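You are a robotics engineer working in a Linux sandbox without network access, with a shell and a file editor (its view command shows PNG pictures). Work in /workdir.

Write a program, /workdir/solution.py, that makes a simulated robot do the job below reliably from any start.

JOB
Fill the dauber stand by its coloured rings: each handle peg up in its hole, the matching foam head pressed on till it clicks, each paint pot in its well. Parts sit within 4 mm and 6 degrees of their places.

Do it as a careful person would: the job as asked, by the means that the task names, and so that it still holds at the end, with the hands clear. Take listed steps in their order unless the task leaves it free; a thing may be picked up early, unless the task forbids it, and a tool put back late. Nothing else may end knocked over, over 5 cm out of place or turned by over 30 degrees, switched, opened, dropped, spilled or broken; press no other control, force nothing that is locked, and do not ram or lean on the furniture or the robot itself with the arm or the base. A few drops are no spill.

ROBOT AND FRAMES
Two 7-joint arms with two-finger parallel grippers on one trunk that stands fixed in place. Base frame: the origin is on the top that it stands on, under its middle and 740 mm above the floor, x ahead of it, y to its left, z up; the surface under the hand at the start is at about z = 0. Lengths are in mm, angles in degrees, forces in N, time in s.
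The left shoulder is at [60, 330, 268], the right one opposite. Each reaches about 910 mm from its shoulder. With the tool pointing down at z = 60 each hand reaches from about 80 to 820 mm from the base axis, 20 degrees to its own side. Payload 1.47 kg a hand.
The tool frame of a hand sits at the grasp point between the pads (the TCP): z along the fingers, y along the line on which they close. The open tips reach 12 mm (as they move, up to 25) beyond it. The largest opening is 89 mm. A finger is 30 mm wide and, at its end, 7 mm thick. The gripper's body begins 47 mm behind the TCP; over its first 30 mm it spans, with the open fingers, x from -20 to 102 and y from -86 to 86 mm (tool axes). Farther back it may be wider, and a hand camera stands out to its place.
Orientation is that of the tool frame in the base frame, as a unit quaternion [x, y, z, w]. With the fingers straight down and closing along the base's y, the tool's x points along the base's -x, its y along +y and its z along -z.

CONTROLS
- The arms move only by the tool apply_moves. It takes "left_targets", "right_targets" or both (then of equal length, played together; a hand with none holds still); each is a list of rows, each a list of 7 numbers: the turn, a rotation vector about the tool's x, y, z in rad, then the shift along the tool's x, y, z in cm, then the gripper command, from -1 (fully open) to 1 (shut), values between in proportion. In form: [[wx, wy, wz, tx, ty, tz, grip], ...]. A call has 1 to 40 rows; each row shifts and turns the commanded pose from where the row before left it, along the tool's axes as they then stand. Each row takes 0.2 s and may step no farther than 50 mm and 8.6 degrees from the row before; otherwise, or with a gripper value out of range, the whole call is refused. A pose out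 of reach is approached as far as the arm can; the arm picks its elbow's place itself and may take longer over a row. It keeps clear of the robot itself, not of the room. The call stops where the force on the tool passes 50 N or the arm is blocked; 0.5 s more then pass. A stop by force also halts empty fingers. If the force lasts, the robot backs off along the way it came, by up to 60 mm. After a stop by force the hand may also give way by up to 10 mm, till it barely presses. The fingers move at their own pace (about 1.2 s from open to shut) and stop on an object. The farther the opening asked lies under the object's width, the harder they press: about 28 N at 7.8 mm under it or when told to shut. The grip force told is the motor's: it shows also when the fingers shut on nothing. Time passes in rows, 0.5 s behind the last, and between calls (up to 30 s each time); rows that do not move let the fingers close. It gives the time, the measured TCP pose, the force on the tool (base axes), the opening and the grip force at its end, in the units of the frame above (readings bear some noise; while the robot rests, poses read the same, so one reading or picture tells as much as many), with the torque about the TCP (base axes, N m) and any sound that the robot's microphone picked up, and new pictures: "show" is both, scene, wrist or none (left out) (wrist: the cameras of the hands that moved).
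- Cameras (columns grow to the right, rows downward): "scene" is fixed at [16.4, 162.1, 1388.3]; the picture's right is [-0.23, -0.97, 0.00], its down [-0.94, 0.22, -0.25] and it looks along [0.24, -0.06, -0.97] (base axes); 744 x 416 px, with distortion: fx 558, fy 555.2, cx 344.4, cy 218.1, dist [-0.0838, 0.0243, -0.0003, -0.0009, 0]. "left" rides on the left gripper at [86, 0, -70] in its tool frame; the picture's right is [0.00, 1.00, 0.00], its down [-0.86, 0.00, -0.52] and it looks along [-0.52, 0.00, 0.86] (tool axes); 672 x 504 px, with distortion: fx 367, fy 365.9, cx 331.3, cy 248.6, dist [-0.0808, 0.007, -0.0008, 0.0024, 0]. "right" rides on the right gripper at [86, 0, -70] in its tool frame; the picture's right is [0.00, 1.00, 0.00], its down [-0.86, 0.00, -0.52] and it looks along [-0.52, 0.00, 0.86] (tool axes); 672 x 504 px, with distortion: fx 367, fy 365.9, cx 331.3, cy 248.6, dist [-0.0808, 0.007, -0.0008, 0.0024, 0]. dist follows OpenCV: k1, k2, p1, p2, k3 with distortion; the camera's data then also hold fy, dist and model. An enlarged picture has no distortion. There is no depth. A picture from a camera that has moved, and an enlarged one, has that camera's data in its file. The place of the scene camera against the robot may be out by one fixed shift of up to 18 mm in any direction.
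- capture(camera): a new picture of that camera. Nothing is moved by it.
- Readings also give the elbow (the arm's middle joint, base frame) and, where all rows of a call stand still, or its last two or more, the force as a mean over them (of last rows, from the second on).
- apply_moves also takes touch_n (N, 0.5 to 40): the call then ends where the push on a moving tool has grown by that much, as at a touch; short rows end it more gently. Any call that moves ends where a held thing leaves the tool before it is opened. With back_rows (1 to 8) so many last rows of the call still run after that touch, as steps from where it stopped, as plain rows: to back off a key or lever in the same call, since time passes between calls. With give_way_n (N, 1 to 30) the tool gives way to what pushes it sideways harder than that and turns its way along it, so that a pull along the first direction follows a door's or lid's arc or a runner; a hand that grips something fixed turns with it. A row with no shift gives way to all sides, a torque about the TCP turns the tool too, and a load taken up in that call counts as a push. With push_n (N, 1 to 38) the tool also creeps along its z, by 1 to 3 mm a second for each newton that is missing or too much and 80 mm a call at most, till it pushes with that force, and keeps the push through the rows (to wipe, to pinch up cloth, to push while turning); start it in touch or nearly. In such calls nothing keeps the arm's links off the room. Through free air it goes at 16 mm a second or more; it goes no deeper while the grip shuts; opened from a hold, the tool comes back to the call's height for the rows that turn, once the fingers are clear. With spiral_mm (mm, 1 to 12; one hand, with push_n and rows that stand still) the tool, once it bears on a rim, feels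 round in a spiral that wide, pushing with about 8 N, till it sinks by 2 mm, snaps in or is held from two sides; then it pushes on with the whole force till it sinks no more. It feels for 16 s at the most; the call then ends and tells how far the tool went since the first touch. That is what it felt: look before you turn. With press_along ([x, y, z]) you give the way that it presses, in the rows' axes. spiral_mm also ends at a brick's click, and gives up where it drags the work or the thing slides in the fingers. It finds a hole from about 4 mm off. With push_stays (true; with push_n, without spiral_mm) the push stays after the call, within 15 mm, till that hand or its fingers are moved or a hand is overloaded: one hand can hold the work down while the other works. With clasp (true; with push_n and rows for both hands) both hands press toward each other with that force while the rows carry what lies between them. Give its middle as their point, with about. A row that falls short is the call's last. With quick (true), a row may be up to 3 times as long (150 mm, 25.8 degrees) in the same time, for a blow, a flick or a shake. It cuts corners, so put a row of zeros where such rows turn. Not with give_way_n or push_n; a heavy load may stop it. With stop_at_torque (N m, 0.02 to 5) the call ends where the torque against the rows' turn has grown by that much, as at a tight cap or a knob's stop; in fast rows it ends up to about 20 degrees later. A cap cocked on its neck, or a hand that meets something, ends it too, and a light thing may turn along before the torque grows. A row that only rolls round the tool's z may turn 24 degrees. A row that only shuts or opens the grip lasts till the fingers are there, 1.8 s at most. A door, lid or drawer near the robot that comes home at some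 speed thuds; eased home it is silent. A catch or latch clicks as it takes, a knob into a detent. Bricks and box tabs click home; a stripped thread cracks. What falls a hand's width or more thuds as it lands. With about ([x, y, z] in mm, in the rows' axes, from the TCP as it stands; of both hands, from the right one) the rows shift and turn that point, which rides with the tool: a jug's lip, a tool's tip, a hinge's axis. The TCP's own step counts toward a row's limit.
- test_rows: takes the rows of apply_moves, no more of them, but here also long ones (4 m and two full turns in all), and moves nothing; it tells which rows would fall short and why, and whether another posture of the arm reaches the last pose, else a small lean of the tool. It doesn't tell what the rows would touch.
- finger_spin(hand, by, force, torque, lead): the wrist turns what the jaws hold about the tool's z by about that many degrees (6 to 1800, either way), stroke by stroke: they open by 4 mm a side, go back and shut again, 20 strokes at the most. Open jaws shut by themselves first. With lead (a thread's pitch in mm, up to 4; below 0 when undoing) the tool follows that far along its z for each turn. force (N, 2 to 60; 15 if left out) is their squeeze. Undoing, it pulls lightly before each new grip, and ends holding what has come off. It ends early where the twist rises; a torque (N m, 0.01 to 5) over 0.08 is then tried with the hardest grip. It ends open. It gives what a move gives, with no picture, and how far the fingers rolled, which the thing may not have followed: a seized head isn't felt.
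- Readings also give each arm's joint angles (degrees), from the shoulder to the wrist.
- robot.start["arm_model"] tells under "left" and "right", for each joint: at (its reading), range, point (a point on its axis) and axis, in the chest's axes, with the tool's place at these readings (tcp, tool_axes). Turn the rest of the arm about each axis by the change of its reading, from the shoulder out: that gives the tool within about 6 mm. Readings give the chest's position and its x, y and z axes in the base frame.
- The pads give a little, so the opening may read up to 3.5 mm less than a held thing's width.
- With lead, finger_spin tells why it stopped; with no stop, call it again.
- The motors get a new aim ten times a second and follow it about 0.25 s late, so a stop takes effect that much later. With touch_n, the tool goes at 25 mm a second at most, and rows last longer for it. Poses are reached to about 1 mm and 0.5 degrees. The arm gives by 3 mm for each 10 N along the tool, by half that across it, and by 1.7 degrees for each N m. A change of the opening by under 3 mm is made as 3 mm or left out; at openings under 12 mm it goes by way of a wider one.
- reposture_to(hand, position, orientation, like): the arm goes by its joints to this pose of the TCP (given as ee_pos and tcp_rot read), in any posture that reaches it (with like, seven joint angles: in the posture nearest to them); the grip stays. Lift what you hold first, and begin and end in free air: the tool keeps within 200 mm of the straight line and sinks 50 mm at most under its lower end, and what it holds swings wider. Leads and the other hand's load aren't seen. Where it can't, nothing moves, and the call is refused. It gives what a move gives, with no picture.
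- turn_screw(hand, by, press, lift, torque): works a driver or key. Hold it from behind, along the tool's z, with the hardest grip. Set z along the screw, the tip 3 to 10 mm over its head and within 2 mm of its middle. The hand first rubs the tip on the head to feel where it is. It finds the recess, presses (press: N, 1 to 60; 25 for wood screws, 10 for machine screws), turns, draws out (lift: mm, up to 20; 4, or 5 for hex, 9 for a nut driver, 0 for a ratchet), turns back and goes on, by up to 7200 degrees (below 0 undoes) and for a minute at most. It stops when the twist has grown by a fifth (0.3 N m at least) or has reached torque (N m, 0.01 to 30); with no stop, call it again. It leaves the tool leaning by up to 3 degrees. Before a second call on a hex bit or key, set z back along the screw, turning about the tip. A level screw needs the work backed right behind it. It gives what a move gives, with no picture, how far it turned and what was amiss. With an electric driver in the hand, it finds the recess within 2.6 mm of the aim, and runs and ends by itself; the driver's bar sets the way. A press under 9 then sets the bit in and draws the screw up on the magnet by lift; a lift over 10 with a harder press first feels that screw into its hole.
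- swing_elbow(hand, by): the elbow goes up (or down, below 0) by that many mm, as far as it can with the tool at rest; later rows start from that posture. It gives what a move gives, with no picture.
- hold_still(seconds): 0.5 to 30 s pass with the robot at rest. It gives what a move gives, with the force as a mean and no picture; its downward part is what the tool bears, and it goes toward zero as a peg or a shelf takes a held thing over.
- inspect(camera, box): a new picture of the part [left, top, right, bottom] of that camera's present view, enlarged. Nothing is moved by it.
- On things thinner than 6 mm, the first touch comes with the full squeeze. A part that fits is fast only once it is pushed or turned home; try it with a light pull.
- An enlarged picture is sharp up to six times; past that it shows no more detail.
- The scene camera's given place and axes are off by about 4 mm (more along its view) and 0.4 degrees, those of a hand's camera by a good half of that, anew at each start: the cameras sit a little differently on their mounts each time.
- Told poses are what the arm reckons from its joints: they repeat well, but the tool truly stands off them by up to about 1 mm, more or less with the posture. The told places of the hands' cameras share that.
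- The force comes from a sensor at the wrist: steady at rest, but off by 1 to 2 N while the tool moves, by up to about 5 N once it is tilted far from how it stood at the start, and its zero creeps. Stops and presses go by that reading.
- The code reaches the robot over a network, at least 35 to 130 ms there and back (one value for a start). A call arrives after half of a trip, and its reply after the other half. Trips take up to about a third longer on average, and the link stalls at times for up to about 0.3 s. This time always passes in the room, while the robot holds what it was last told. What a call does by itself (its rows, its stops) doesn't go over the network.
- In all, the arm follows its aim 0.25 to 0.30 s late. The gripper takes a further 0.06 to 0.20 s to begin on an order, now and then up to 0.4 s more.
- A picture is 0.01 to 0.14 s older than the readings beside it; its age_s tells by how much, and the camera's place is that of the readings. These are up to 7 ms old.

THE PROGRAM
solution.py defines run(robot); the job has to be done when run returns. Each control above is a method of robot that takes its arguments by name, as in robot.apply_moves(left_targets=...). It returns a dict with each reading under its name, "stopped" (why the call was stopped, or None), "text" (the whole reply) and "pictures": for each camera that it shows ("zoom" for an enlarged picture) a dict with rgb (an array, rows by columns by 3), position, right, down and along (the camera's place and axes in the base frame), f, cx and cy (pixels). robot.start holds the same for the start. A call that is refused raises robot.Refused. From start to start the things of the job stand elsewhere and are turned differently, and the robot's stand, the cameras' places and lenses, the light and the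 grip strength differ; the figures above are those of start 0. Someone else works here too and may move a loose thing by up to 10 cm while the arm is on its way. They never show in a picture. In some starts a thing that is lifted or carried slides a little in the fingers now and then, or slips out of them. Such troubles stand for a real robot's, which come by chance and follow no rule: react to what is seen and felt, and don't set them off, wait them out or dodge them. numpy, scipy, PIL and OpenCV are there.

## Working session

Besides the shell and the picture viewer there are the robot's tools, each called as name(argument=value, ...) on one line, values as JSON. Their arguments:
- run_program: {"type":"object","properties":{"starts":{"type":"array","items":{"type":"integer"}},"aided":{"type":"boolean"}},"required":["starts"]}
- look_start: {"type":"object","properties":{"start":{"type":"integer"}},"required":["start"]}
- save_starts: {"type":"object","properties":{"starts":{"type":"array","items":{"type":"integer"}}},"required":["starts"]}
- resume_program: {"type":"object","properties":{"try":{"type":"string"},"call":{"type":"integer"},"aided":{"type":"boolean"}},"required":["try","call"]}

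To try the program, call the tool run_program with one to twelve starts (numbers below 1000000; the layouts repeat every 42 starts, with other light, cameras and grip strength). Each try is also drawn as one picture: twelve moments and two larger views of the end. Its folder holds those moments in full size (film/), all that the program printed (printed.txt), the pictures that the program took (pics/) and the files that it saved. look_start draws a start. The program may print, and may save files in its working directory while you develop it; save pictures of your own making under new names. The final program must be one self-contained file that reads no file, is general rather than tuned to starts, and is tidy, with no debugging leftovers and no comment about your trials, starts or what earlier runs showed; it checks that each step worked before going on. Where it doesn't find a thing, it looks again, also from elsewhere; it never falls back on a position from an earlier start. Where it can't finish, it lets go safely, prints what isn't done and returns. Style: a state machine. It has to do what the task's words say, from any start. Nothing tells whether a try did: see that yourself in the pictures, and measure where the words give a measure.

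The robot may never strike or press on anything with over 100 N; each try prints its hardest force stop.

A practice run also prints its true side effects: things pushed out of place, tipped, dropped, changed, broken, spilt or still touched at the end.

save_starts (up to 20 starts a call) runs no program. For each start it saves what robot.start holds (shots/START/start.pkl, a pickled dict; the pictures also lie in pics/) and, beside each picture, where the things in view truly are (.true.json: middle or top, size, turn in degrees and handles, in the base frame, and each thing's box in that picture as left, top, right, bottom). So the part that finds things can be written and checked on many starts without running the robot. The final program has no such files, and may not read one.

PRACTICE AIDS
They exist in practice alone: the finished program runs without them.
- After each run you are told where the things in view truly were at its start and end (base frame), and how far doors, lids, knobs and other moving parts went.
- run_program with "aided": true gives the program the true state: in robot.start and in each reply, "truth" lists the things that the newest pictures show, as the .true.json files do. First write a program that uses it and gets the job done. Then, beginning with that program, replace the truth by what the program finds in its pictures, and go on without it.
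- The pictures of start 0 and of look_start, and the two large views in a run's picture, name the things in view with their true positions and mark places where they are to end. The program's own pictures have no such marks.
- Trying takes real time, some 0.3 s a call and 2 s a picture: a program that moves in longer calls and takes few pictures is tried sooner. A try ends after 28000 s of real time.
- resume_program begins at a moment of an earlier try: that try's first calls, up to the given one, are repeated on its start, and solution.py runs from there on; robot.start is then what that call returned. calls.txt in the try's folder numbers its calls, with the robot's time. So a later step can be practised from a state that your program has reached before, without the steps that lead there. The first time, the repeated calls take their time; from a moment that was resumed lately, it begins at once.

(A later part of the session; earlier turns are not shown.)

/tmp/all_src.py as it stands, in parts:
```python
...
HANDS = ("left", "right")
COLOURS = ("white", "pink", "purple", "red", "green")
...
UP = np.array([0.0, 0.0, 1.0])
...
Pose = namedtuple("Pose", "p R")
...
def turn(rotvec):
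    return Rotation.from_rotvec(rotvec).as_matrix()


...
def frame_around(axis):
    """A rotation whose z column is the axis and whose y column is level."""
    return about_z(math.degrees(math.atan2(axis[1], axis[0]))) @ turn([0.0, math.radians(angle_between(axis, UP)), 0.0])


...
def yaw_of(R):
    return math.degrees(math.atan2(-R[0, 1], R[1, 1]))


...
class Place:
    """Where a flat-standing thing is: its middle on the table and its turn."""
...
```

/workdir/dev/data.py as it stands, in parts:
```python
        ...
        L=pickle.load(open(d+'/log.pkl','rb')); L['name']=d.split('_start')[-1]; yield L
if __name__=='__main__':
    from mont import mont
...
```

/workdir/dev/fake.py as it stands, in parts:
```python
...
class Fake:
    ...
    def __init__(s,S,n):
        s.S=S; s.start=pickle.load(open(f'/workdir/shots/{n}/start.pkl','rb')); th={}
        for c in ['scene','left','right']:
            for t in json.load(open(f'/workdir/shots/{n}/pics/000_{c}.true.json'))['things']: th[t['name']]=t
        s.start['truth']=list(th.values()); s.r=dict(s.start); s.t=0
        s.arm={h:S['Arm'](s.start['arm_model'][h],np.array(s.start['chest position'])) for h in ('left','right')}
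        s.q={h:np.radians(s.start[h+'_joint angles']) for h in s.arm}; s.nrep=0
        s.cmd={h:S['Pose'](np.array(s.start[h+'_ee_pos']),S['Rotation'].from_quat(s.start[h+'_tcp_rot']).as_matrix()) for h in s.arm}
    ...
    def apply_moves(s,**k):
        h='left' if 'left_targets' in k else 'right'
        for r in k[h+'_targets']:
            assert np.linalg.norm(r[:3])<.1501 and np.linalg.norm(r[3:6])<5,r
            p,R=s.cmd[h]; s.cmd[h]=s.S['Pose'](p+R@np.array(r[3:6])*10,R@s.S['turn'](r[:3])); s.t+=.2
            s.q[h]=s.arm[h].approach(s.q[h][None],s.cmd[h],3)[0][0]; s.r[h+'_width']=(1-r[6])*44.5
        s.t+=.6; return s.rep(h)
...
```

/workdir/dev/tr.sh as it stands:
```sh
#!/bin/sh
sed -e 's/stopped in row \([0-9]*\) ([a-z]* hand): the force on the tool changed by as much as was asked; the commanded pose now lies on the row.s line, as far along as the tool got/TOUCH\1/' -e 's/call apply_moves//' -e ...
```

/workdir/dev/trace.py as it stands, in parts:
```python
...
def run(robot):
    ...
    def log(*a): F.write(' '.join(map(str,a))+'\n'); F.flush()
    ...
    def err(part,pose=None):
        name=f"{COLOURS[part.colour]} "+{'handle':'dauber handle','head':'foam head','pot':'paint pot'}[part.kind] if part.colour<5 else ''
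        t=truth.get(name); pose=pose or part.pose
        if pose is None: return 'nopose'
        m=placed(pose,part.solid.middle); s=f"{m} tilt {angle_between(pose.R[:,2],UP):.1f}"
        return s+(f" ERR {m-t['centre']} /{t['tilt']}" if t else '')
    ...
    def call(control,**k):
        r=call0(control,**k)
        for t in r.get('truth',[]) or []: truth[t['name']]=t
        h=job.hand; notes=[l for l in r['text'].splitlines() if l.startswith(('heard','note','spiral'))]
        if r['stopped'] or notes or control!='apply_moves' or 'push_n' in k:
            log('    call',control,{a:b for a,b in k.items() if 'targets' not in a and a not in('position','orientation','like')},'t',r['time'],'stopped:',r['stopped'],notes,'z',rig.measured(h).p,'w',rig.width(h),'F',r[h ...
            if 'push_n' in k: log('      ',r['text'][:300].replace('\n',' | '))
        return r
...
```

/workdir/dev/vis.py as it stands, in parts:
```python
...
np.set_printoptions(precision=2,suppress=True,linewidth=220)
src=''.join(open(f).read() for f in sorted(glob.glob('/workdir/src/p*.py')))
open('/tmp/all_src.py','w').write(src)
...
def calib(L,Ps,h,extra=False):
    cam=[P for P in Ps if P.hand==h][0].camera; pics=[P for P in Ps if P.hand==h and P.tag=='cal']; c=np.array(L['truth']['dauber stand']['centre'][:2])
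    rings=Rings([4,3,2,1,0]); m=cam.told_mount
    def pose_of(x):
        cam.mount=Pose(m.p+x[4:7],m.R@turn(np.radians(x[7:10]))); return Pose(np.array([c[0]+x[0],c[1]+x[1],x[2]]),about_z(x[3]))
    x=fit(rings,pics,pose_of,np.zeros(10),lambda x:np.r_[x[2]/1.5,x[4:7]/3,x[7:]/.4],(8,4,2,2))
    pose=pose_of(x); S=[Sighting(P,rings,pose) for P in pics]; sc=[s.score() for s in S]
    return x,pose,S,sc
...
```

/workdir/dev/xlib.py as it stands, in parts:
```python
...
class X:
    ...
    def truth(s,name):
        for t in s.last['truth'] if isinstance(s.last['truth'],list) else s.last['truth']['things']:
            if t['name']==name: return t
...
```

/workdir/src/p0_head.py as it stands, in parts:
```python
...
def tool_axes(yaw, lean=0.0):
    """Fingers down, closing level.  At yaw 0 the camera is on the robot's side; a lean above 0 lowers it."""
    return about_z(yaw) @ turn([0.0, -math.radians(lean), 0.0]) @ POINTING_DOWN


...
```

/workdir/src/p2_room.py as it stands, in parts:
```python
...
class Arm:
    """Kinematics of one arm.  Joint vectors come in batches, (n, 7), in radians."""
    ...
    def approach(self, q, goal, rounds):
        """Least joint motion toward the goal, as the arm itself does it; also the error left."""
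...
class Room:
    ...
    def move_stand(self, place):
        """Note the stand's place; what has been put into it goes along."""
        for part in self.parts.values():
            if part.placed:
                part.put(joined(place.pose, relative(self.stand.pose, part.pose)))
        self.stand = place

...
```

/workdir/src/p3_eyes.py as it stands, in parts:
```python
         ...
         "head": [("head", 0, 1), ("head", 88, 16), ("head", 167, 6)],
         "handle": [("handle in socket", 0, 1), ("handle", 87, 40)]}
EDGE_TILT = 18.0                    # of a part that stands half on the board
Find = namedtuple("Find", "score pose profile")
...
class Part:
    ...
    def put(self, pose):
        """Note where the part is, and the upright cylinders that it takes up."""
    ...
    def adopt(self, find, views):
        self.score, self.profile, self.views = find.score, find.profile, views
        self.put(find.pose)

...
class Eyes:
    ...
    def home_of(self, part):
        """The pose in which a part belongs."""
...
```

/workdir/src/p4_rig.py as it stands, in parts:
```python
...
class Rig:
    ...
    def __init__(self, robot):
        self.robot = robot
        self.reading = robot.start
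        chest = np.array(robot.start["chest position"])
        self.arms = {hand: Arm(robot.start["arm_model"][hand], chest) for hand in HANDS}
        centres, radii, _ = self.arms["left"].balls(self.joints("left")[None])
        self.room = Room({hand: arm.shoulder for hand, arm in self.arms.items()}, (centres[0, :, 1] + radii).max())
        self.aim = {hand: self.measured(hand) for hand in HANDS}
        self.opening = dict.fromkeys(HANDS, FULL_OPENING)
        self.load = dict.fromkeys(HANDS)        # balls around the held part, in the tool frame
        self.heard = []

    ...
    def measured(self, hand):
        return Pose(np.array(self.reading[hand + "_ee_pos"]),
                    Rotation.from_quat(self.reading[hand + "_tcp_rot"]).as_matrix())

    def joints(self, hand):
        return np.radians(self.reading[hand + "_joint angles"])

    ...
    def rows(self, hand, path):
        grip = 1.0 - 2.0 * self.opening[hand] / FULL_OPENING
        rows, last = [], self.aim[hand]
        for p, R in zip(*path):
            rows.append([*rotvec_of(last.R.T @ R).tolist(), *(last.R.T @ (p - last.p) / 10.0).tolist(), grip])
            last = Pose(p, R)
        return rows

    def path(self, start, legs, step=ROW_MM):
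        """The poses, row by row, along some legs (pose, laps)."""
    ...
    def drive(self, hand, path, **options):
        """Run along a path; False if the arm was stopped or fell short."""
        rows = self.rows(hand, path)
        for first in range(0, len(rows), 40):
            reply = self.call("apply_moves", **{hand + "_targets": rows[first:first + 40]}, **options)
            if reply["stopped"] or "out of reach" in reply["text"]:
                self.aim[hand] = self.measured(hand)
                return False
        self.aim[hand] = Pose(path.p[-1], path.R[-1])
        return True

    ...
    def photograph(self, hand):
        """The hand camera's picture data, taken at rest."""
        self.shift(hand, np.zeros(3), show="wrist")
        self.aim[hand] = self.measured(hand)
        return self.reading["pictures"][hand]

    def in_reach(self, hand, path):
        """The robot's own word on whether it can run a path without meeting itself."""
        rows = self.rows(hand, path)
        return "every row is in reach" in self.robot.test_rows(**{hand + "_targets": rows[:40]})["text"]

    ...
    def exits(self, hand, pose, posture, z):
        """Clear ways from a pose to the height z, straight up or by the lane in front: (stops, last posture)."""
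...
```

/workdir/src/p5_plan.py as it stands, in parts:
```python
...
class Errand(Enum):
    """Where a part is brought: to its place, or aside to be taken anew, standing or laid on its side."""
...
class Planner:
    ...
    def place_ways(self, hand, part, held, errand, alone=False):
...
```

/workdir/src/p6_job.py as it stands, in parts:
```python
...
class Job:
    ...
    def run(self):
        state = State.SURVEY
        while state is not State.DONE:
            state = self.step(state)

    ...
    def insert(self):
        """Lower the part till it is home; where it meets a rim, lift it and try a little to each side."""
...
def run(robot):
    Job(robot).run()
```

```bash
cd /workdir && sed -n 243,285p runs/012_start19/trace.txt | dev/tr.sh | cut -c1-200; grep -n 'red head' runs/012_start10/trace.txt | head -30 | cut -c1-200; grep -A12 -m1 'GRASP red head' runs/012_start10/trace.txt | dev/tr.sh | cut -c1-250;  grep -B6 -m1 'GRASP red head' runs/012_start10/trace.txt | dev/tr.sh | cut -c1-250
```

```text
 at_home purple pot 0.88 share 0.83 [292.3 -19.6 37.6] tilt 0.2 ERR [ 1.3 0.4 -0.4] /0
APPROACH green pot t 427.6
 plan right pitch 24.0 HOME cost 36
 pic 50 right [437.8, -290.8, 114.2] w 49.6 yaw -90 lean 24 track 0.1 0.37
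 examine True 0.87 pot v3 [ 437.8 -323.3 31.6] tilt 0.2 ERR [ 0.8 -0.3 -0.4] /0
 >> carry: no way for the right hand
 !! SETBACK
RECOVER green pot t 440.8
 >> carry: no way for the right hand
 !! SETBACK
RECOVER green pot t 440.8
 pic 51 right [416.1, -286.0, 82.3] w 33.7 yaw -90 lean 24 track 0.5 0.18
 in_hand 0.73 foot [12.6 -0. 39.4] was [13. -0. 39.2] axis [-22.6 -0.1] was [-22.9 0. ] [ 416. -290.2 63.7] tilt 0.6 ERR [ 1. -0.2 -0.3] /0
 {'touch_n': 4.0} t 445.9 stopped: TOUCH8 [] z [ 415.9 -286. 50. ] w 33.7 F [-0.6, 0.4, 0.8]
 pic 52 right [416.0, -286.1, 110.2] w 49.6 yaw -90 lean 23 track 0.2 0.48
 examine True 0.88 pot v1 [ 416.4 -289.8 31.5] tilt 0.1 ERR [ 1.4 0.2 -0.5] /0
APPROACH white pot t 449.1
 plan right pitch -62.0 STANDING cost 30
 pic 53 right [409.0, -524.7, 93.0] w 49.6 yaw 92 lean 29 track 0.5 0.28
 examine True 0.81 pot v2 [ 406.9 -477.5 16.8] tilt 89.9 ERR [ 0.9 -0.5 -0.2] /90
 seen green pot 0.88 v1 [ 416.4 -289.8 31.5] tilt 0.1 ERR [ 1.4 0.2 -0.5] /0
 pic 54 right [272.0, -310.1, 76.2] w 33.7 yaw 105 lean -62 track 0.9 0.15
 in_hand 0.76 foot [-23.4 -0.9 30.4] was [-23.6 0. 29.6] axis [50.2 1.3] was [50.5 0. ] [ 276.5 -325. 63.6] tilt 1.5 ERR [ 1.5 0. -0.4] /0
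 {'touch_n': 4.0} t 472.8 stopped: TOUCH8 [] z [ 272.1 -310.8 44. ] w 33.7 F [0.3, 0.0, 1.1]
 pic 55 right [272.1, -310.4, 103.8] w 49.6 yaw 105 lean -61 track 0.4 0.00
 examine True 0.88 pot v1 [ 275.8 -325. 31.5] tilt 0.1 ERR [ 0.8 -0. -0.5] /0
APPROACH white pot t 476.0
 plan right pitch 24.0 HOME cost 34
27:      seen red head 0.86 v3 [ 130.9 -213.1   21.8] tilt 166.4 ERR [-0.1 -0.1  0.8] /167
161:APPROACH red head t 283.9
165:RECOVER red head t 289.0
166:CHOOSE red head t 289.0
203:APPROACH red head t 344.8
208:GRASP red head t 357.5
209:  >> grasp: the fingers met something above the red head
211:RECOVER red head t 364.1
212:CHOOSE red head t 364.1
213:APPROACH red head t 364.1
217:RECOVER red head t 371.3
218:CHOOSE red head t 371.3
219:APPROACH red head t 371.3
223:RECOVER red head t 378.2
224:CHOOSE red head t 378.2
225:APPROACH red head t 378.2
229:RECOVER red head t 385.0
230:CHOOSE red head t 385.0
231:APPROACH red head t 385.0
235:RECOVER red head t 390.7
236:CHOOSE red head t 390.7
237:APPROACH red head t 390.7
241:RECOVER red head t 397.5
242:CHOOSE red head t 397.5
243:APPROACH red head t 397.5
247:RECOVER red head t 403.4
248:CHOOSE red head t 403.4
495:  >> Not done: red head
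 >> grasp: the fingers met something above the red head
 !! SETBACK
RECOVER red head t 364.1
APPROACH red head t 364.1
 plan right pitch 113.0 LYING cost 40
 >> approach: no way for the right hand
 !! SETBACK
RECOVER red head t 371.3
APPROACH red head t 371.3
 plan right pitch 113.0 LYING cost 40
APPROACH red head t 344.8
 plan right pitch 113.0 LYING cost 45
 call reposture_to {'hand': 'right'} t 354.7 stopped: None [] z [ 330.4 -246.2 290.2] w 55.5 F [-0.4, -0.7, 0.6]
 pic 43 right [195.6, -246.6, 68.9] w 55.5 yaw -35 lean -58 track 0.8 0.16
 examine True 0.92 head v3 [ 130.9 -213.6 21.9] tilt 169.2 ERR [-0.1 -0.6 0.9] /167
```

```bash
cd /workdir && head -5 runs/012_start10/calls.txt | cut -c1-250; awk '{print}' runs/012_start10/calls.txt | grep -n -E ' (28[3-9]|35[4-9]|36[0-9]|37[01])\.[0-9]' | cut -c1-220 | head -90
```

```text
1 0.2 s test_rows
2 5.6 s apply_moves
3 6.4 s apply_moves
4 6.7 s test_rows
5 9.6 s apply_moves
185:185 283.1 s apply_moves
186:186 283.9 s apply_moves
187:187 288.2 s test_rows
188:188 289.0 s apply_moves
189:189 289.4 s test_rows
228:228 354.7 s reposture_to
229:229 354.8 s test_rows
230:230 356.7 s apply_moves
231:231 356.8 s test_rows
232:232 357.5 s apply_moves
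233:233 359.2 s apply_moves
234:234 362.4 s apply_moves
235:235 363.1 s apply_moves
236:236 364.1 s apply_moves
237:237 367.9 s test_rows
238:238 369.5 s apply_moves
239:239 369.7 s test_rows
240:240 371.3 s apply_moves
241:241 371.3 s test_rows
```

```bash
cd /workdir && cat > dev/sim.py <<'E'
"""Offline check of the planning: kinematic stand-in + eyes that know the truth."""
import numpy as np,pickle,json,sys,os,time,math
sys.path.insert(0,'/workdir/dev')
def load():
    import glob
    S={'__name__':'sol'}; import types
    m=types.ModuleType('sol'); sys.modules['sol']=m
    src=''.join(open(f).read() for f in sorted(glob.glob('/workdir/src/p*.py'))); open('/tmp/sol_%d.py'%os.getpid(),'w').write(src)
    exec(compile(src,'/tmp/sol_%d.py'%os.getpid(),'exec'),m.__dict__); return m
M=load(); globals().update({k:v for k,v in M.__dict__.items() if not k.startswith('__')})
NAME={'handle':'dauber handle','head':'foam head','pot':'paint pot'}
class Fake:
    class Refused(Exception): pass
    def __init__(s,n):
        s.start=pickle.load(open(f'/workdir/shots/{n}/start.pkl','rb')); s.th={}
        for c in ['scene','left','right']:
            for t in json.load(open(f'/workdir/shots/{n}/pics/000_{c}.true.json'))['things']: s.th[t['name']]=t
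        s.r=dict(s.start); s.t=0; s.job=None
        s.arm={h:Arm(s.start['arm_model'][h],np.array(s.start['chest position'])) for h in HANDS}
        s.q={h:np.radians(s.start[h+'_joint angles']) for h in s.arm}; s.nrep=0; s.log=[]
        s.cmd={h:Pose(np.array(s.start[h+'_ee_pos']),Rotation.from_quat(s.start[h+'_tcp_rot']).as_matrix()) for h in s.arm}
    def rep(s,h,text=''):
        s.r=dict(s.r); s.r[h+'_ee_pos']=s.cmd[h].p.tolist(); s.r[h+'_tcp_rot']=Rotation.from_matrix(s.cmd[h].R).as_quat().tolist()
        s.r[h+'_joint angles']=np.degrees(s.q[h]).tolist(); s.r['time']=round(s.t,1); s.r['stopped']=None; s.r['text']=text; s.r[h+'_ft_force']=[0,0,0]; return s.r
    def apply_moves(s,**k):
        h='left' if 'left_targets' in k else 'right'; j=s.job; stop=None; text=''
        for r in k[h+'_targets']:
            assert np.linalg.norm(r[:3])<.1501 and np.linalg.norm(r[3:6])<5,r
            p,R=s.cmd[h]; s.cmd[h]=Pose(p+R@np.array(r[3:6])*10,R@turn(r[:3])); s.t+=.2
            if 'touch_n' in k and j.held is not None and s.cmd[h].p[2]<j.way.goal.p[2]:
                s.cmd[h].p[2]=j.way.goal.p[2]; stop='the force on the tool changed by as much as was asked'; text='heard: snap' if j.part.kind=='head' else ''
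            s.q[h]=s.arm[h].approach(s.q[h][None],s.cmd[h],3)[0][0]; w=(1-r[6])*44.5
            s.r[h+'_width']=max(w,{'handle':19.7,'head':34.3,'pot':34.1}[j.part.kind]) if j.part else w
            s.log.append((h,s.q[h].copy()))
            if stop: break
        s.t+=.6; r=s.rep(h,text); r['stopped']=stop; r['pictures']={h:None}; return r
    def hold_still(s,seconds): s.t+=seconds; return s.rep('left')
    def test_rows(s,**k): return {'text':'every row is in reach'}
    def reposture_to(s,hand,position,orientation,like):
        s.cmd[hand]=Pose(np.array(position),Rotation.from_quat(orientation).as_matrix()); q=np.radians(like)
        s.t+=.7+np.degrees(abs(q-s.q[hand]).max())/50; s.q[hand]=q; s.nrep+=1; return s.rep(hand)
class Pic:
    def __init__(s,tool): s.tool=tool
    def cover(s,*a): pass
    def classify(s): pass
def make(n,seed=0,tweak=None):
    f=Fake(n); job=Job(f); f.job=job; rig,room,eyes=job.rig,job.room,job.eyes; th=f.th; rng=np.random.default_rng(seed+n)
    if tweak: tweak(th,rng)
    def look():
        rig.photograph(job.hand); return Pic(rig.measured(job.hand))
    job.look=look
    st=th['dauber stand']
    def find_stand(p): room.move_stand(Place(np.array(st['centre'][:2],float),st['yaw']+90.0)); return True
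    def find_board(p): room.board=Place(room.stand.xy+[62.0,0],0.0)
    def calibrate(c,p): eyes.ring_colours=list(np.random.default_rng(n+seed).permutation(5)); return True
    def scan(p):
        for (kind,c),part in room.parts.items():
            t=th.get(f'{COLOURS[c]} {NAME[kind]}')
            if part.pose is not None: continue
            if t is None: print('   (no truth for',part.name,')'); part.placed=True; part.put(eyes.home_of(part)) ; continue
            a=rng.uniform(0,2*np.pi); tl=np.radians(t['tilt']); ax=np.array([np.cos(a)*np.sin(tl),np.sin(a)*np.sin(tl),np.cos(tl)]); R=frame_around(ax)
            part.adopt(Find(.9,Pose(np.array(t['centre'])-R@part.solid.middle,R),'handle in socket' if kind=='handle' and t['tilt']<5 else kind),[])
    def examine(part,p):
        ax=part.axis
        if part.tilt<5: ax=UP
        R=frame_around(ax); part.adopt(Find(.9,Pose(part.middle-R@part.solid.middle,R),'handle in socket' if part.kind=='handle' and part.tilt<5 else part.kind),[]); return True
    eyes.find_stand,eyes.find_board,eyes.calibrate,eyes.scan,eyes.examine=find_stand,find_board,calibrate,scan,examine
    eyes.review=lambda *a:None; eyes.track_stand=lambda p:True
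    eyes.at_home=lambda part,p:(Find(.9,eyes.home_of(part),part.kind),1.0)
    eyes.in_hand=lambda part,p,held,w:Find(.9,held,part.kind)
    return f,job
def one(n,seed=0,verbose=False,tweak=None):
    f,job=make(n,seed,tweak); out=[]; M.print=lambda *a:(out.append(f'[{job.part.name if job.part else ""}] '+' '.join(a)),verbose and print('  >>',*a))
    plans=[]; p0=job.planner.plan
    def plan(*a):
        r=p0(*a); plans.append(f"{a[0].name.split()[1][:2]}:{r.hand[0]}{r.pitch:.0f}{'' if r.errand is Errand.HOME else r.errand.name[0]}"); return r
    job.planner.plan=plan
    t=time.process_time(); job.run()
    from collections import Counter
    return f"{n} t {f.t:.0f} rep {f.nrep} cpu {time.process_time()-t:.0f} "+' '.join(plans)+''.join(f'\n      {c}x {m}' for m,c in Counter(out).items() if m!='[] The stand is filled.')
if __name__=='__main__':
    np.set_printoptions(precision=1,suppress=True,linewidth=200)
    from multiprocessing import Pool
    a=sys.argv[1:]; seed=int(os.environ.get('SEED',0))
    ns=range(42) if a==['all'] else list(map(int,a))
    with Pool(2) as P:
        for r in P.starmap(one,[(n,seed) for n in ns],1): print(r,flush=True)
E
export OMP_NUM_THREADS=1 OPENBLAS_NUM_THREADS=1; time python dev/sim.py 19 10 6 0
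```

```text
19 t 413 rep 6 cpu 27 ha:l12 ha:l0 ha:l0 ha:l12 ha:l12 he:r0 he:r12 he:r24S he:r0 he:r0 he:r24 po:r24 po:r24 po:r-62S po:r24 po:l24 po:l24 po:r24 po:r24
      2x [purple pot] carry: no way for the right hand
      2x [green pot] carry: no way for the right hand
10 t 424 rep 4 cpu 34 ha:l12 ha:l0 ha:l0 ha:l12 ha:l12 he:r0 he:r12 he:r0 he:r124L he:r45S he:r0 he:r24 po:r24 po:r24 po:r24 po:l24 po:l24 po:l24 po:l24 po:l24
      8x [pink pot] carry: no way for the left hand
      1x [] Not done: pink pot
6 t 402 rep 9 cpu 17 ha:l12 ha:l0 ha:l0 ha:l12 ha:l12 he:r0 he:r-12 he:r0 he:r24 he:r45S he:r24 po:r24 po:r24 po:r24 po:l24 po:l-62S po:l24
0 t 361 rep 5 cpu 18 ha:l12 ha:l0 ha:l0 ha:l12 ha:l12 he:r0 he:r0 he:r0 he:r24 he:r-24 po:r24 po:r24 po:r24 po:r24 po:l24
real	0m53.927s
user	1m35.189s
sys	0m2.031s
```

```bash
cd /workdir && cat > dev/d1.py <<'E'
from sim import *
import sim
np.set_printoptions(precision=1,suppress=True,linewidth=200)
f,job=make(int(sys.argv[1])); rig=job.rig
c0=job.carry; cnt=[0]
def carry():
    try: return c0()
    except Setback:
        ways=job.planner.place_ways(job.hand,job.part,job.held,job.errand); h=job.hand
        print(job.part.name,h,len(ways),'q',np.degrees(rig.joints(h)),rig.aim[h].p,'yaw',yaw_of(rig.aim[h].R), 'held',job.held.p,job.held.R[:,2])
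        print('alone',[(round(w.cost),round(yaw_of(w.goal.R))) for w in job.planner.place_ways(job.hand,job.part,job.held,job.errand,True)])
        for w in ways:
            print(' way',round(w.cost),w.goal.p,round(yaw_of(w.goal.R)),np.degrees(w.posture))
            for z in (150,200,290):
                print('   ',z,len(list(rig.exits(h,w.hover,w.posture,z))),len(list(rig.exits(h,rig.aim[h],rig.joints(h),z))))
        cnt[0]+=1
        if cnt[0]>=2: sys.exit()
        raise
job.carry=carry; job.run()
E
export OMP_NUM_THREADS=1; cd dev; python d1.py 19 & python d1.py 10; wait
```

```text
purple pot right 2 q [-34.2  16.6  68.1 127.9 -38.4  66.8 -32.9] [ 438.  -185.5  114.6] yaw -90.00000000000001 held [13.  -0.  39.2] [-0.4  0.  -0.9]
alone [(22, -15), (28, 0)]
 way 22 [ 288.1 -146.9   56.1] -15 [ 80.8 -29.5 -35.3 168.  -62.4  43.6 -67.7]
    150 3 1
    200 1 0
    290 0 0
 way 28 [ 287.9 -148.    56.1] 0 [ 73.1 -33.1 -34.4 172.1 -67.8  36.2 -82.7]
    150 2 1
    200 0 0
    290 0 0
carry: no way for the right hand
purple pot right 2 q [-34.2  16.6  68.1 127.9 -38.4  66.8 -32.9] [ 438.  -185.5  114.6] yaw -90.00000000000001 held [13.  -0.  39.2] [-0.4  0.  -0.9]
alone [(22, -15), (28, 0)]
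 way 22 [ 288.1 -146.9   56.1] -15 [ 80.8 -29.5 -35.3 168.  -62.4  43.6 -67.7]
    150 3 1
    200 1 0
    290 0 0
 way 28 [ 287.9 -148.    56.1] 0 [ 73.1 -33.1 -34.4 172.1 -67.8  36.2 -82.7]
    150 2 1
    200 0 0
    290 0 0
pink pot left 3 q [ -5.9   7.9  43.1 130.2 -32.8  58.4 -46.7] [432.6 148.6 114.6] yaw 75.0 held [13.   0.  39.2] [-0.4 -0.  -0.9]
alone [(14, 0), (15, 15), (20, -15)]
 way 14 [287.9  44.   56.1] 0 [ 40.5 -10.1  16.5 157.6 -43.8  25.1 -83.9]
    150 3 1
    200 0 1
    290 0 2
 way 15 [288.1  42.9  56.1] 15 [ 15.5  -9.7  45.2 153.6 -32.7  31.4 -76.4]
    150 1 1
    200 0 1
    290 0 2
 way 20 [288.1  45.1  56.1] -15 [ 90.1 -14.  -38.8 159.  -64.3  25.  -86.5]
    150 3 1
    200 0 1
    290 0 2
carry: no way for the left hand
pink pot left 3 q [ -5.9   7.9  43.1 130.2 -32.8  58.4 -46.7] [432.6 148.6 114.6] yaw 75.0 held [13.   0.  39.2] [-0.4 -0.  -0.9]
alone [(14, 0), (15, 15), (20, -15)]
 way 14 [287.9  44.   56.1] 0 [ 40.5 -10.1  16.5 157.6 -43.8  25.1 -83.9]
    150 3 1
    200 0 1
    290 0 2
 way 15 [288.1  42.9  56.1] 15 [ 15.5  -9.7  45.2 153.6 -32.7  31.4 -76.4]
    150 1 1
    200 0 1
    290 0 2
 way 20 [288.1  45.1  56.1] -15 [ 90.1 -14.  -38.8 159.  -64.3  25.  -86.5]
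    150 3 1
    200 0 1
    290 0 2
```

```bash
cd /workdir && grep -n -E 'APPROACH|SETBACK' runs/012_start1/trace.txt | head -30; awk 'NR>=130 && NR<=235' runs/012_start1/trace.txt | dev/tr.sh | cut -c1-190
```

```text
38:APPROACH pink handle t 84.7
55:APPROACH white handle t 141.3
72:APPROACH purple handle t 161.4
89:APPROACH green handle t 188.2
106:APPROACH red handle t 212.8
123:APPROACH green head t 240.8
141:APPROACH red head t 264.1
159:APPROACH purple head t 289.8
167:  !! SETBACK
173:APPROACH pink head t 308.0
191:APPROACH white head t 339.8
211:  !! SETBACK
228:  !! SETBACK
234:  !! SETBACK
247:  !! SETBACK
256:  !! SETBACK
265:  !! SETBACK
274:  !! SETBACK
283:  !! SETBACK
292:  !! SETBACK
301:  !! SETBACK
 pic 31 left [346.8, 52.2, 173.4] w 40.5 yaw -150 lean -0 track 0.3 0.21
 in_hand 0.79 foot [-0.3 0.2 34.4] was [-0.3 0. 35.2] axis [-0.8 -0.1] was [0.1 0. ] [346.4 51.8 160.2] tilt 0.8 ERR [ 0.4 -0.2 0.2] /0
 track_stand True [318.67, 179.73] -0.12
 at_home green handle 0.49 share 0.59 [347.1 51.7 65. ] tilt 0.5 ERR [ 0.1 -0.3 0. ] /0
 home_in [-0.6 0.4 0.4] t 258.5
 {'touch_n': 16.0} t 260.1 stopped: None ['heard: snap'] z [349.1 50.8 136.8] w 40.5 F [-0.3, 1.2, 10.9]
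 pic 32 left [346.9, 52.7, 190.6] w 56.1 yaw -150 lean 1 track 1.0 0.24
 at_home green head 0.86 share 1.00 [346.6 51.5 124.2] tilt 0.3 ERR [-0.4 -0.5 0.2] /1
APPROACH red head t 264.1
 plan left pitch 12.0 HOME cost 10
 pic 33 left [110.6, 99.4, 104.4] w 56.1 yaw 105 lean 12 track 1.3 0.16
 examine True 0.81 head v3 [105.6 115.7 20.9] tilt 0.1 ERR [-0.4 -0.3 -0.1] /0
 pic 34 left [348.7, 113.2, 171.7] w 40.1 yaw 105 lean 12 track 1.4 0.21
 in_hand 0.79 foot [ 4.7 0.5 33.5] was [ 4.6 -0. 34.6] axis [-11.2 -0.9] was [-11.7 0. ] [347.9 115.2 159.2] tilt 1.3 ERR [-0.1 0.2 0.2] /0
 track_stand True [318.01, 179.82] -0.15
 at_home red handle 0.60 share 0.59 [346.7 115.8 65. ] tilt 0.2 ERR [-0.3 -0.2 -0. ] /0
 home_in [ 0.2 -0.1 0.8] t 284.2
 {'touch_n': 16.0} t 285.8 stopped: None ['heard: snap'] z [348.8 113. 136.9] w 40.1 F [-0.8, 1.0, 12.6]
 pic 35 left [347.4, 114.6, 190.0] w 55.8 yaw 105 lean 11 track 1.0 0.22
 at_home red head 0.82 share 1.00 [346.3 116.3 124.2] tilt 0.4 ERR [0.3 0.3 0.2] /2
APPROACH purple head t 289.8
 plan left pitch 24.0 HOME cost 18
 pic 36 left [131.7, 12.0, 98.5] w 55.8 yaw 165 lean 24 track 1.2 0.25
 examine True 0.78 head v3 [99.3 20.7 21.2] tilt 0.2 ERR [ 0.3 -0.3 0.2] /0
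 {} t 304.2 stopped: stopped in row 9 (left hand): the held thing left the tool; the commanded pose is now the measured one [] z [283.4 143.6 172.7] w 31.6 F [0.3, 0.3, 0.2]
 >> carry: the left arm was stopped on its way: stopped in row 9 (left hand): the held thing left the tool; the commanded pose is now the measured one
 !! SETBACK
RECOVER purple head t 304.2
SEARCH purple head t 304.2
 pic 37 left [286.5, 163.3, 189.0] w 88.7 yaw -105 lean -9 track 0.3 0.09
APPROACH pink head t 308.0
 plan right pitch 0.0 HOME cost 9
 pic 38 right [337.5, -114.2, 115.5] w 56.1 yaw -150 lean -0 track 1.6 0.47
 examine True 0.77 head v3 [ 337.3 -113.9 30.1] tilt 0.1 ERR [0.3 0.1 0.1] /0
 pic 39 right [347.3, 244.1, 175.0] w 40.1 yaw -105 lean -0 track 1.8 0.20
 in_hand 0.87 foot [ 0.5 -0. 34.6] was [-0.1 0. 35.3] axis [-0.4 0.3] was [0.1 0. ] [347.4 244.4 161.6] tilt 0.6 ERR [ 0.4 0.4 -0.4] /0
 track_stand True [318.04, 180.11] 0.04
 at_home pink handle 0.47 share 0.58 [346.8 244.2 65. ] tilt 0.1 ERR [-0.2 0.2 0. ] /0
 home_in [ 1. -0.1 -0. ] t 334.6
 {'touch_n': 16.0} t 336.2 stopped: None ['heard: snap'] z [346.7 245.7 137.3] w 40.1 F [-0.6, -0.6, 6.7]
 pic 40 right [346.7, 244.5, 191.5] w 55.8 yaw -105 lean 0 track 0.5 0.28
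 at_home pink head 0.84 share 1.00 [346.9 244.1 124.2] tilt 0.3 ERR [-0.1 0.1 0.2] /1
APPROACH white head t 339.8
 plan right pitch -24.0 HOME cost 20
 pic 41 right [140.8, -148.9, 100.3] w 55.8 yaw 60 lean -24 track 3.0 0.34
 examine True 0.95 head v1 [ 126.3 -177.4 21.2] tilt 0.0 ERR [ 0.3 -0.4 0.2] /0
 pic 42 right [348.1, 304.4, 173.0] w 34.3 yaw -75 lean -24 track 0.3 0.31
 in_hand 0.68 foot [-10.4 0.1 34.4] was [-9.8 0. 33.7] axis [23.3 -0.1] was [23.2 0. ] [347. 308.7 158.6] tilt 0.2 ERR [ 0. 0.7 -5.4] /1
 track_stand True [318.22, 180.17] 0.07
 at_home white handle 0.00 share 0.00 [347.1 308.2 65. ] tilt 0.0 ERR [0.1 0.2 0. ] /0
 home_in [ 0.1 -0.2 0.3] t 365.7
 home_in [0.1 0.3 0.3] t 370.9
 home_in [-0.2 0.7 0.4] t 376.1
 home_in [ 0.6 0.1 -0.1] t 381.3
 home_in [-0.2 -0.1 0.3] t 384.9
 home_in [-0. 0.1 0.1] t 387.7
 home_in [ 0.6 0. -0.4] t 392.8
 >> insert: the white head stopped -2 mm short
 !! SETBACK
RECOVER white head t 395.6
 pic 43 right [347.0, 304.4, 173.7] w 40.1 yaw -90 lean -24 track 0.3 0.17
 in_hand 0.52 foot [-11.2 0.3 34.7] was [-10.4 0.1 34.4] axis [23.8 -0.5] was [23.3 -0.1] [347.1 308.4 158.7] tilt 0.9 ERR [ 0.1 0.4 -6.3] /1
 track_stand True [318.03, 180.22] 0.05
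 at_home white handle 0.00 share 0.08 [346.9 308.2 65. ] tilt 0.0 ERR [ -0.1 -0.8 -36. ] /0
 home_in [-0.1 -0.3 0.3] t 399.0
 home_in [-0.2 -0.1 -0.4] t 401.7
 home_in [ 0.1 0.2 -0.2] t 405.3
 home_in [ 0.1 -0.1 0.1] t 408.9
 home_in [ 0.1 -0.3 -0.2] t 412.4
 home_in [-0.3 0.2 0.6] t 417.5
 home_in [-0.9 0.4 0.6] t 422.6
 >> insert: the white head stopped -2 mm short
 !! SETBACK
RECOVER white head t 425.4
 call reposture_to {'hand': 'right'} t 430.7 stopped: None [] z [243.2 -91.8 229.6] w 40.1 F [-0.2, 0.0, -0.1]
 {} t 432.4 stopped: stopped in row 4 (right hand): the force on the tool passed its limit at 50 N (the readings are from after the stop); the commanded pose is now the measured one ['heard:
 >> carry: the right arm was stopped on its way: stopped in row 4 (right hand): the force on the tool passed its limit at 50 N (the readings are from after the stop); the commanded pose is n
 !! SETBACK
RECOVER white head t 432.4
```

```bash
cd /workdir && cat > solution.py <<'E'
import numpy as np
def run(robot):
    s=robot.start
    print(s['right_ee_pos'],s['right_joint angles'],s['right_elbow'])
    g=1-2*56/89
    for d in (6.5,7.0,7.5,8.5,10):
        print(d,robot.test_rows(right_targets=[[0,0,0,0,0,d/2,g]]*2)['text'])
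    for w in (-.06,.06):
        print(w,robot.test_rows(right_targets=[[0,w,0,0,0,0,g]]+[[0,0,0,0,0,3.5,g]]*2)['text'])
    print(s['arm_model']['right']['range'] if 'arm_model' in s else '')
E
```

```text
(no output)
```

resume_program(try="012_start10", call=232, aided=true)

```text
start 10: the program ran to its end; ended at 358 s after 7 calls; force stops 0; side effects: none; picture: runs/013_start10/film.png
truly, at the start (base frame, mm): white dauber handle middle [337.0, 198.0, 57.0], turned -90.0 degrees; white paint pot middle [337.0, -390.0, 32.0], turned -90.0 degrees; pink dauber handle middle [255.0, 198.0, 57.0], turned -90.0 degrees; pink paint pot middle [441.0, 180.0, 32.0], turned 116.0 degrees; purple dauber handle middle [337.0, 274.0, 57.0], turned -90.0 degrees; purple paint pot middle [471.0, -145.0, 32.0], turned 96.0 degrees; red dauber handle middle [255.0, 350.0, 57.0], turned -90.0 degrees; red paint pot middle [374.0, 366.0, 32.0], turned 48.0 degrees; green dauber handle middle [255.0, 274.0, 57.0], turned -90.0 degrees; green paint pot middle [489.0, -244.0, 32.0], turned -95.0 degrees; white foam head middle [233.0, -386.0, 30.0], turned -137.0 degrees; pink foam head middle [393.0, -307.0, 30.0], turned -26.0 degrees; purple foam head middle [274.0, -300.0, 30.0], turned -120.0 degrees; red foam head middle [131.0, -213.0, 21.0], turned 126.0 degrees; green foam head middle [395.0, -228.0, 30.0], turned -61.0 degrees; dauber stand middle [318.0, -20.0, 29.0], turned -90.0 degrees
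truly, at the end (base frame, mm): white dauber handle middle [347.0, 108.0, 65.0], turned -105.0 degrees; white paint pot middle [337.0, -390.0, 32.0], turned -90.0 degrees; pink dauber handle middle [347.0, 44.0, 65.0], turned -75.0 degrees; pink paint pot middle [441.0, 180.0, 32.0], turned 116.0 degrees; purple dauber handle middle [347.0, -20.0, 65.0], turned -108.0 degrees; purple paint pot middle [471.0, -145.0, 32.0], turned 96.0 degrees; red dauber handle middle [347.0, -84.0, 65.0], turned 105.0 degrees; red paint pot middle [374.0, 366.0, 32.0], turned 48.0 degrees; green dauber handle middle [347.0, -148.0, 65.0], turned 115.0 degrees; green paint pot middle [489.0, -244.0, 32.0], turned -95.0 degrees; white foam head middle [347.0, 107.0, 125.0], turned -162.0 degrees; pink foam head middle [347.0, 44.0, 124.0], turned 5.0 degrees; purple foam head middle [347.0, -21.0, 125.0], turned -30.0 degrees; red foam head middle [131.0, -213.0, 21.0], turned 125.0 degrees; green foam head middle [347.0, -148.0, 124.0], turned -61.0 degrees; dauber stand middle [318.0, -20.0, 29.0], turned -90.0 degrees
[196.0, -245.8, 68.7] [-72.3, 23.1, 66.2, 151.9, 6.2, 73.9, -140.1] [147.1, -443.2, 529.1]
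6.5 every row is in reach
7.0 every row is in reach
7.5 every row is in reach
8.5 right hand would fall short: row 2 (row 2: the arm would meet the robot's body; short by 12.0 mm and 0.0 degrees; no clear posture reaches the last pose from here; it does with the tool turned by [-5.0, 6.0, 13.0] degrees about the base axes)
10 right hand would fall short: row 2 (row 2: the arm would meet the robot's body; short by 26.0 mm and 0.0 degrees; no clear posture reaches the last pose from here; it does with the tool turned by [-5.0, 6.0, 13.0] degrees about the base axes)
-0.06 every row is in reach
0.06 every row is in reach
[[-175.0, 175.0], [-116.0, 118.0], [-175.0, 175.0], [-3.0, 181.0], [-175.0, 175.0], [-95.0, 178.0], [-175.0, 175.0]]
```

```bash
cd /workdir && cat src/p0_head.py src/p1_sight.py src/p2_room.py src/p3_eyes.py src/p4_rig.py > solution.py && cat >> solution.py <<'E'

import pickle,re
def run(robot):
    rig=Rig(robot); out=[]
    for h,centres in (('right',[((60,-330),55.),((60,-330),90.),((60,-330),0.),((0,0),0.),((0,0),-50.)]),('left',[((0,0),50.)])):
      for c,ang in centres:
        d=np.array([math.cos(math.radians(ang)),math.sin(math.radians(ang)),0])
        for lean in (0,24,-24,-50,45):
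            for yaw in range(0,360,30):
                R=tool_axes(yaw,lean)
                if (R[:,2]@d)>0.25: continue
                a=rig.aim[h]; far=np.array([*c,30.])+d*260; near=np.array([*c,30.])+d*60
                rig.opening[h]=56.
                mid=Pose(np.array([380.,-200 if h=='right' else 200,200]),R)
                path=Pose(np.array([mid.p,far,near]),np.array([R,R,R]))
                t=robot.test_rows(**{h+'_targets':rig.rows(h,path)})['text']
                out.append((h,c,ang,lean,yaw,near,d,t))
    pickle.dump(out,open('probe.pkl','wb')); print(len(out))
E
```

```text
(no output)
```

run_program(starts=[0], aided=true)

```text
start 0: the program ran to its end; ended at 13 s after 262 calls; force stops 0; side effects: none; picture: runs/014_start0/film.png
truly, at the start (base frame, mm): white dauber handle middle [337.0, 298.0, 57.0], turned -90.0 degrees; white paint pot middle [344.0, -321.0, 32.0], turned 101.0 degrees; pink dauber handle middle [255.0, 298.0, 57.0], turned -90.0 degrees; pink paint pot middle [488.0, 209.0, 32.0], turned 148.0 degrees; purple dauber handle middle [337.0, 374.0, 57.0], turned -90.0 degrees; purple paint pot middle [409.0, -41.0, 32.0], turned -35.0 degrees; red dauber handle middle [255.0, 450.0, 57.0], turned -90.0 degrees; red paint pot middle [392.0, 402.0, 32.0], turned 179.0 degrees; green dauber handle middle [255.0, 374.0, 57.0], turned -90.0 degrees; green paint pot middle [461.0, -178.0, 32.0], turned 162.0 degrees; white foam head middle [229.0, -316.0, 30.0], turned -81.0 degrees; pink foam head middle [337.0, -214.0, 30.0], turned -90.0 degrees; purple foam head middle [160.0, -196.0, 21.0], turned -32.0 degrees; red foam head middle [212.0, -82.0, 30.0], turned -170.0 degrees; green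 foam head middle [312.0, -118.0, 30.0], turned 2.0 degrees; dauber stand middle [318.0, 80.0, 29.0], turned -90.0 degrees
truly, at the end (base frame, mm): white dauber handle middle [337.0, 298.0, 57.0], turned -90.0 degrees; white paint pot middle [344.0, -321.0, 32.0], turned 101.0 degrees; pink dauber handle middle [255.0, 298.0, 57.0], turned -90.0 degrees; pink paint pot middle [488.0, 209.0, 32.0], turned 148.0 degrees; purple dauber handle middle [337.0, 374.0, 57.0], turned -90.0 degrees; purple paint pot middle [409.0, -41.0, 32.0], turned -35.0 degrees; red dauber handle middle [255.0, 450.0, 57.0], turned -90.0 degrees; red paint pot middle [392.0, 402.0, 32.0], turned 179.0 degrees; green dauber handle middle [255.0, 374.0, 57.0], turned -90.0 degrees; green paint pot middle [461.0, -178.0, 32.0], turned 162.0 degrees; white foam head middle [229.0, -316.0, 30.0], turned -81.0 degrees; pink foam head middle [337.0, -214.0, 30.0], turned -90.0 degrees; purple foam head middle [160.0, -196.0, 21.0], turned -32.0 degrees; red foam head middle [212.0, -82.0, 30.0], turned -170.0 degrees; green foam head middle [312.0, -118.0, 30.0], turned 2.0 degrees; dauber stand middle [318.0, 80.0, 29.0], turned -90.0 degrees
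262
```

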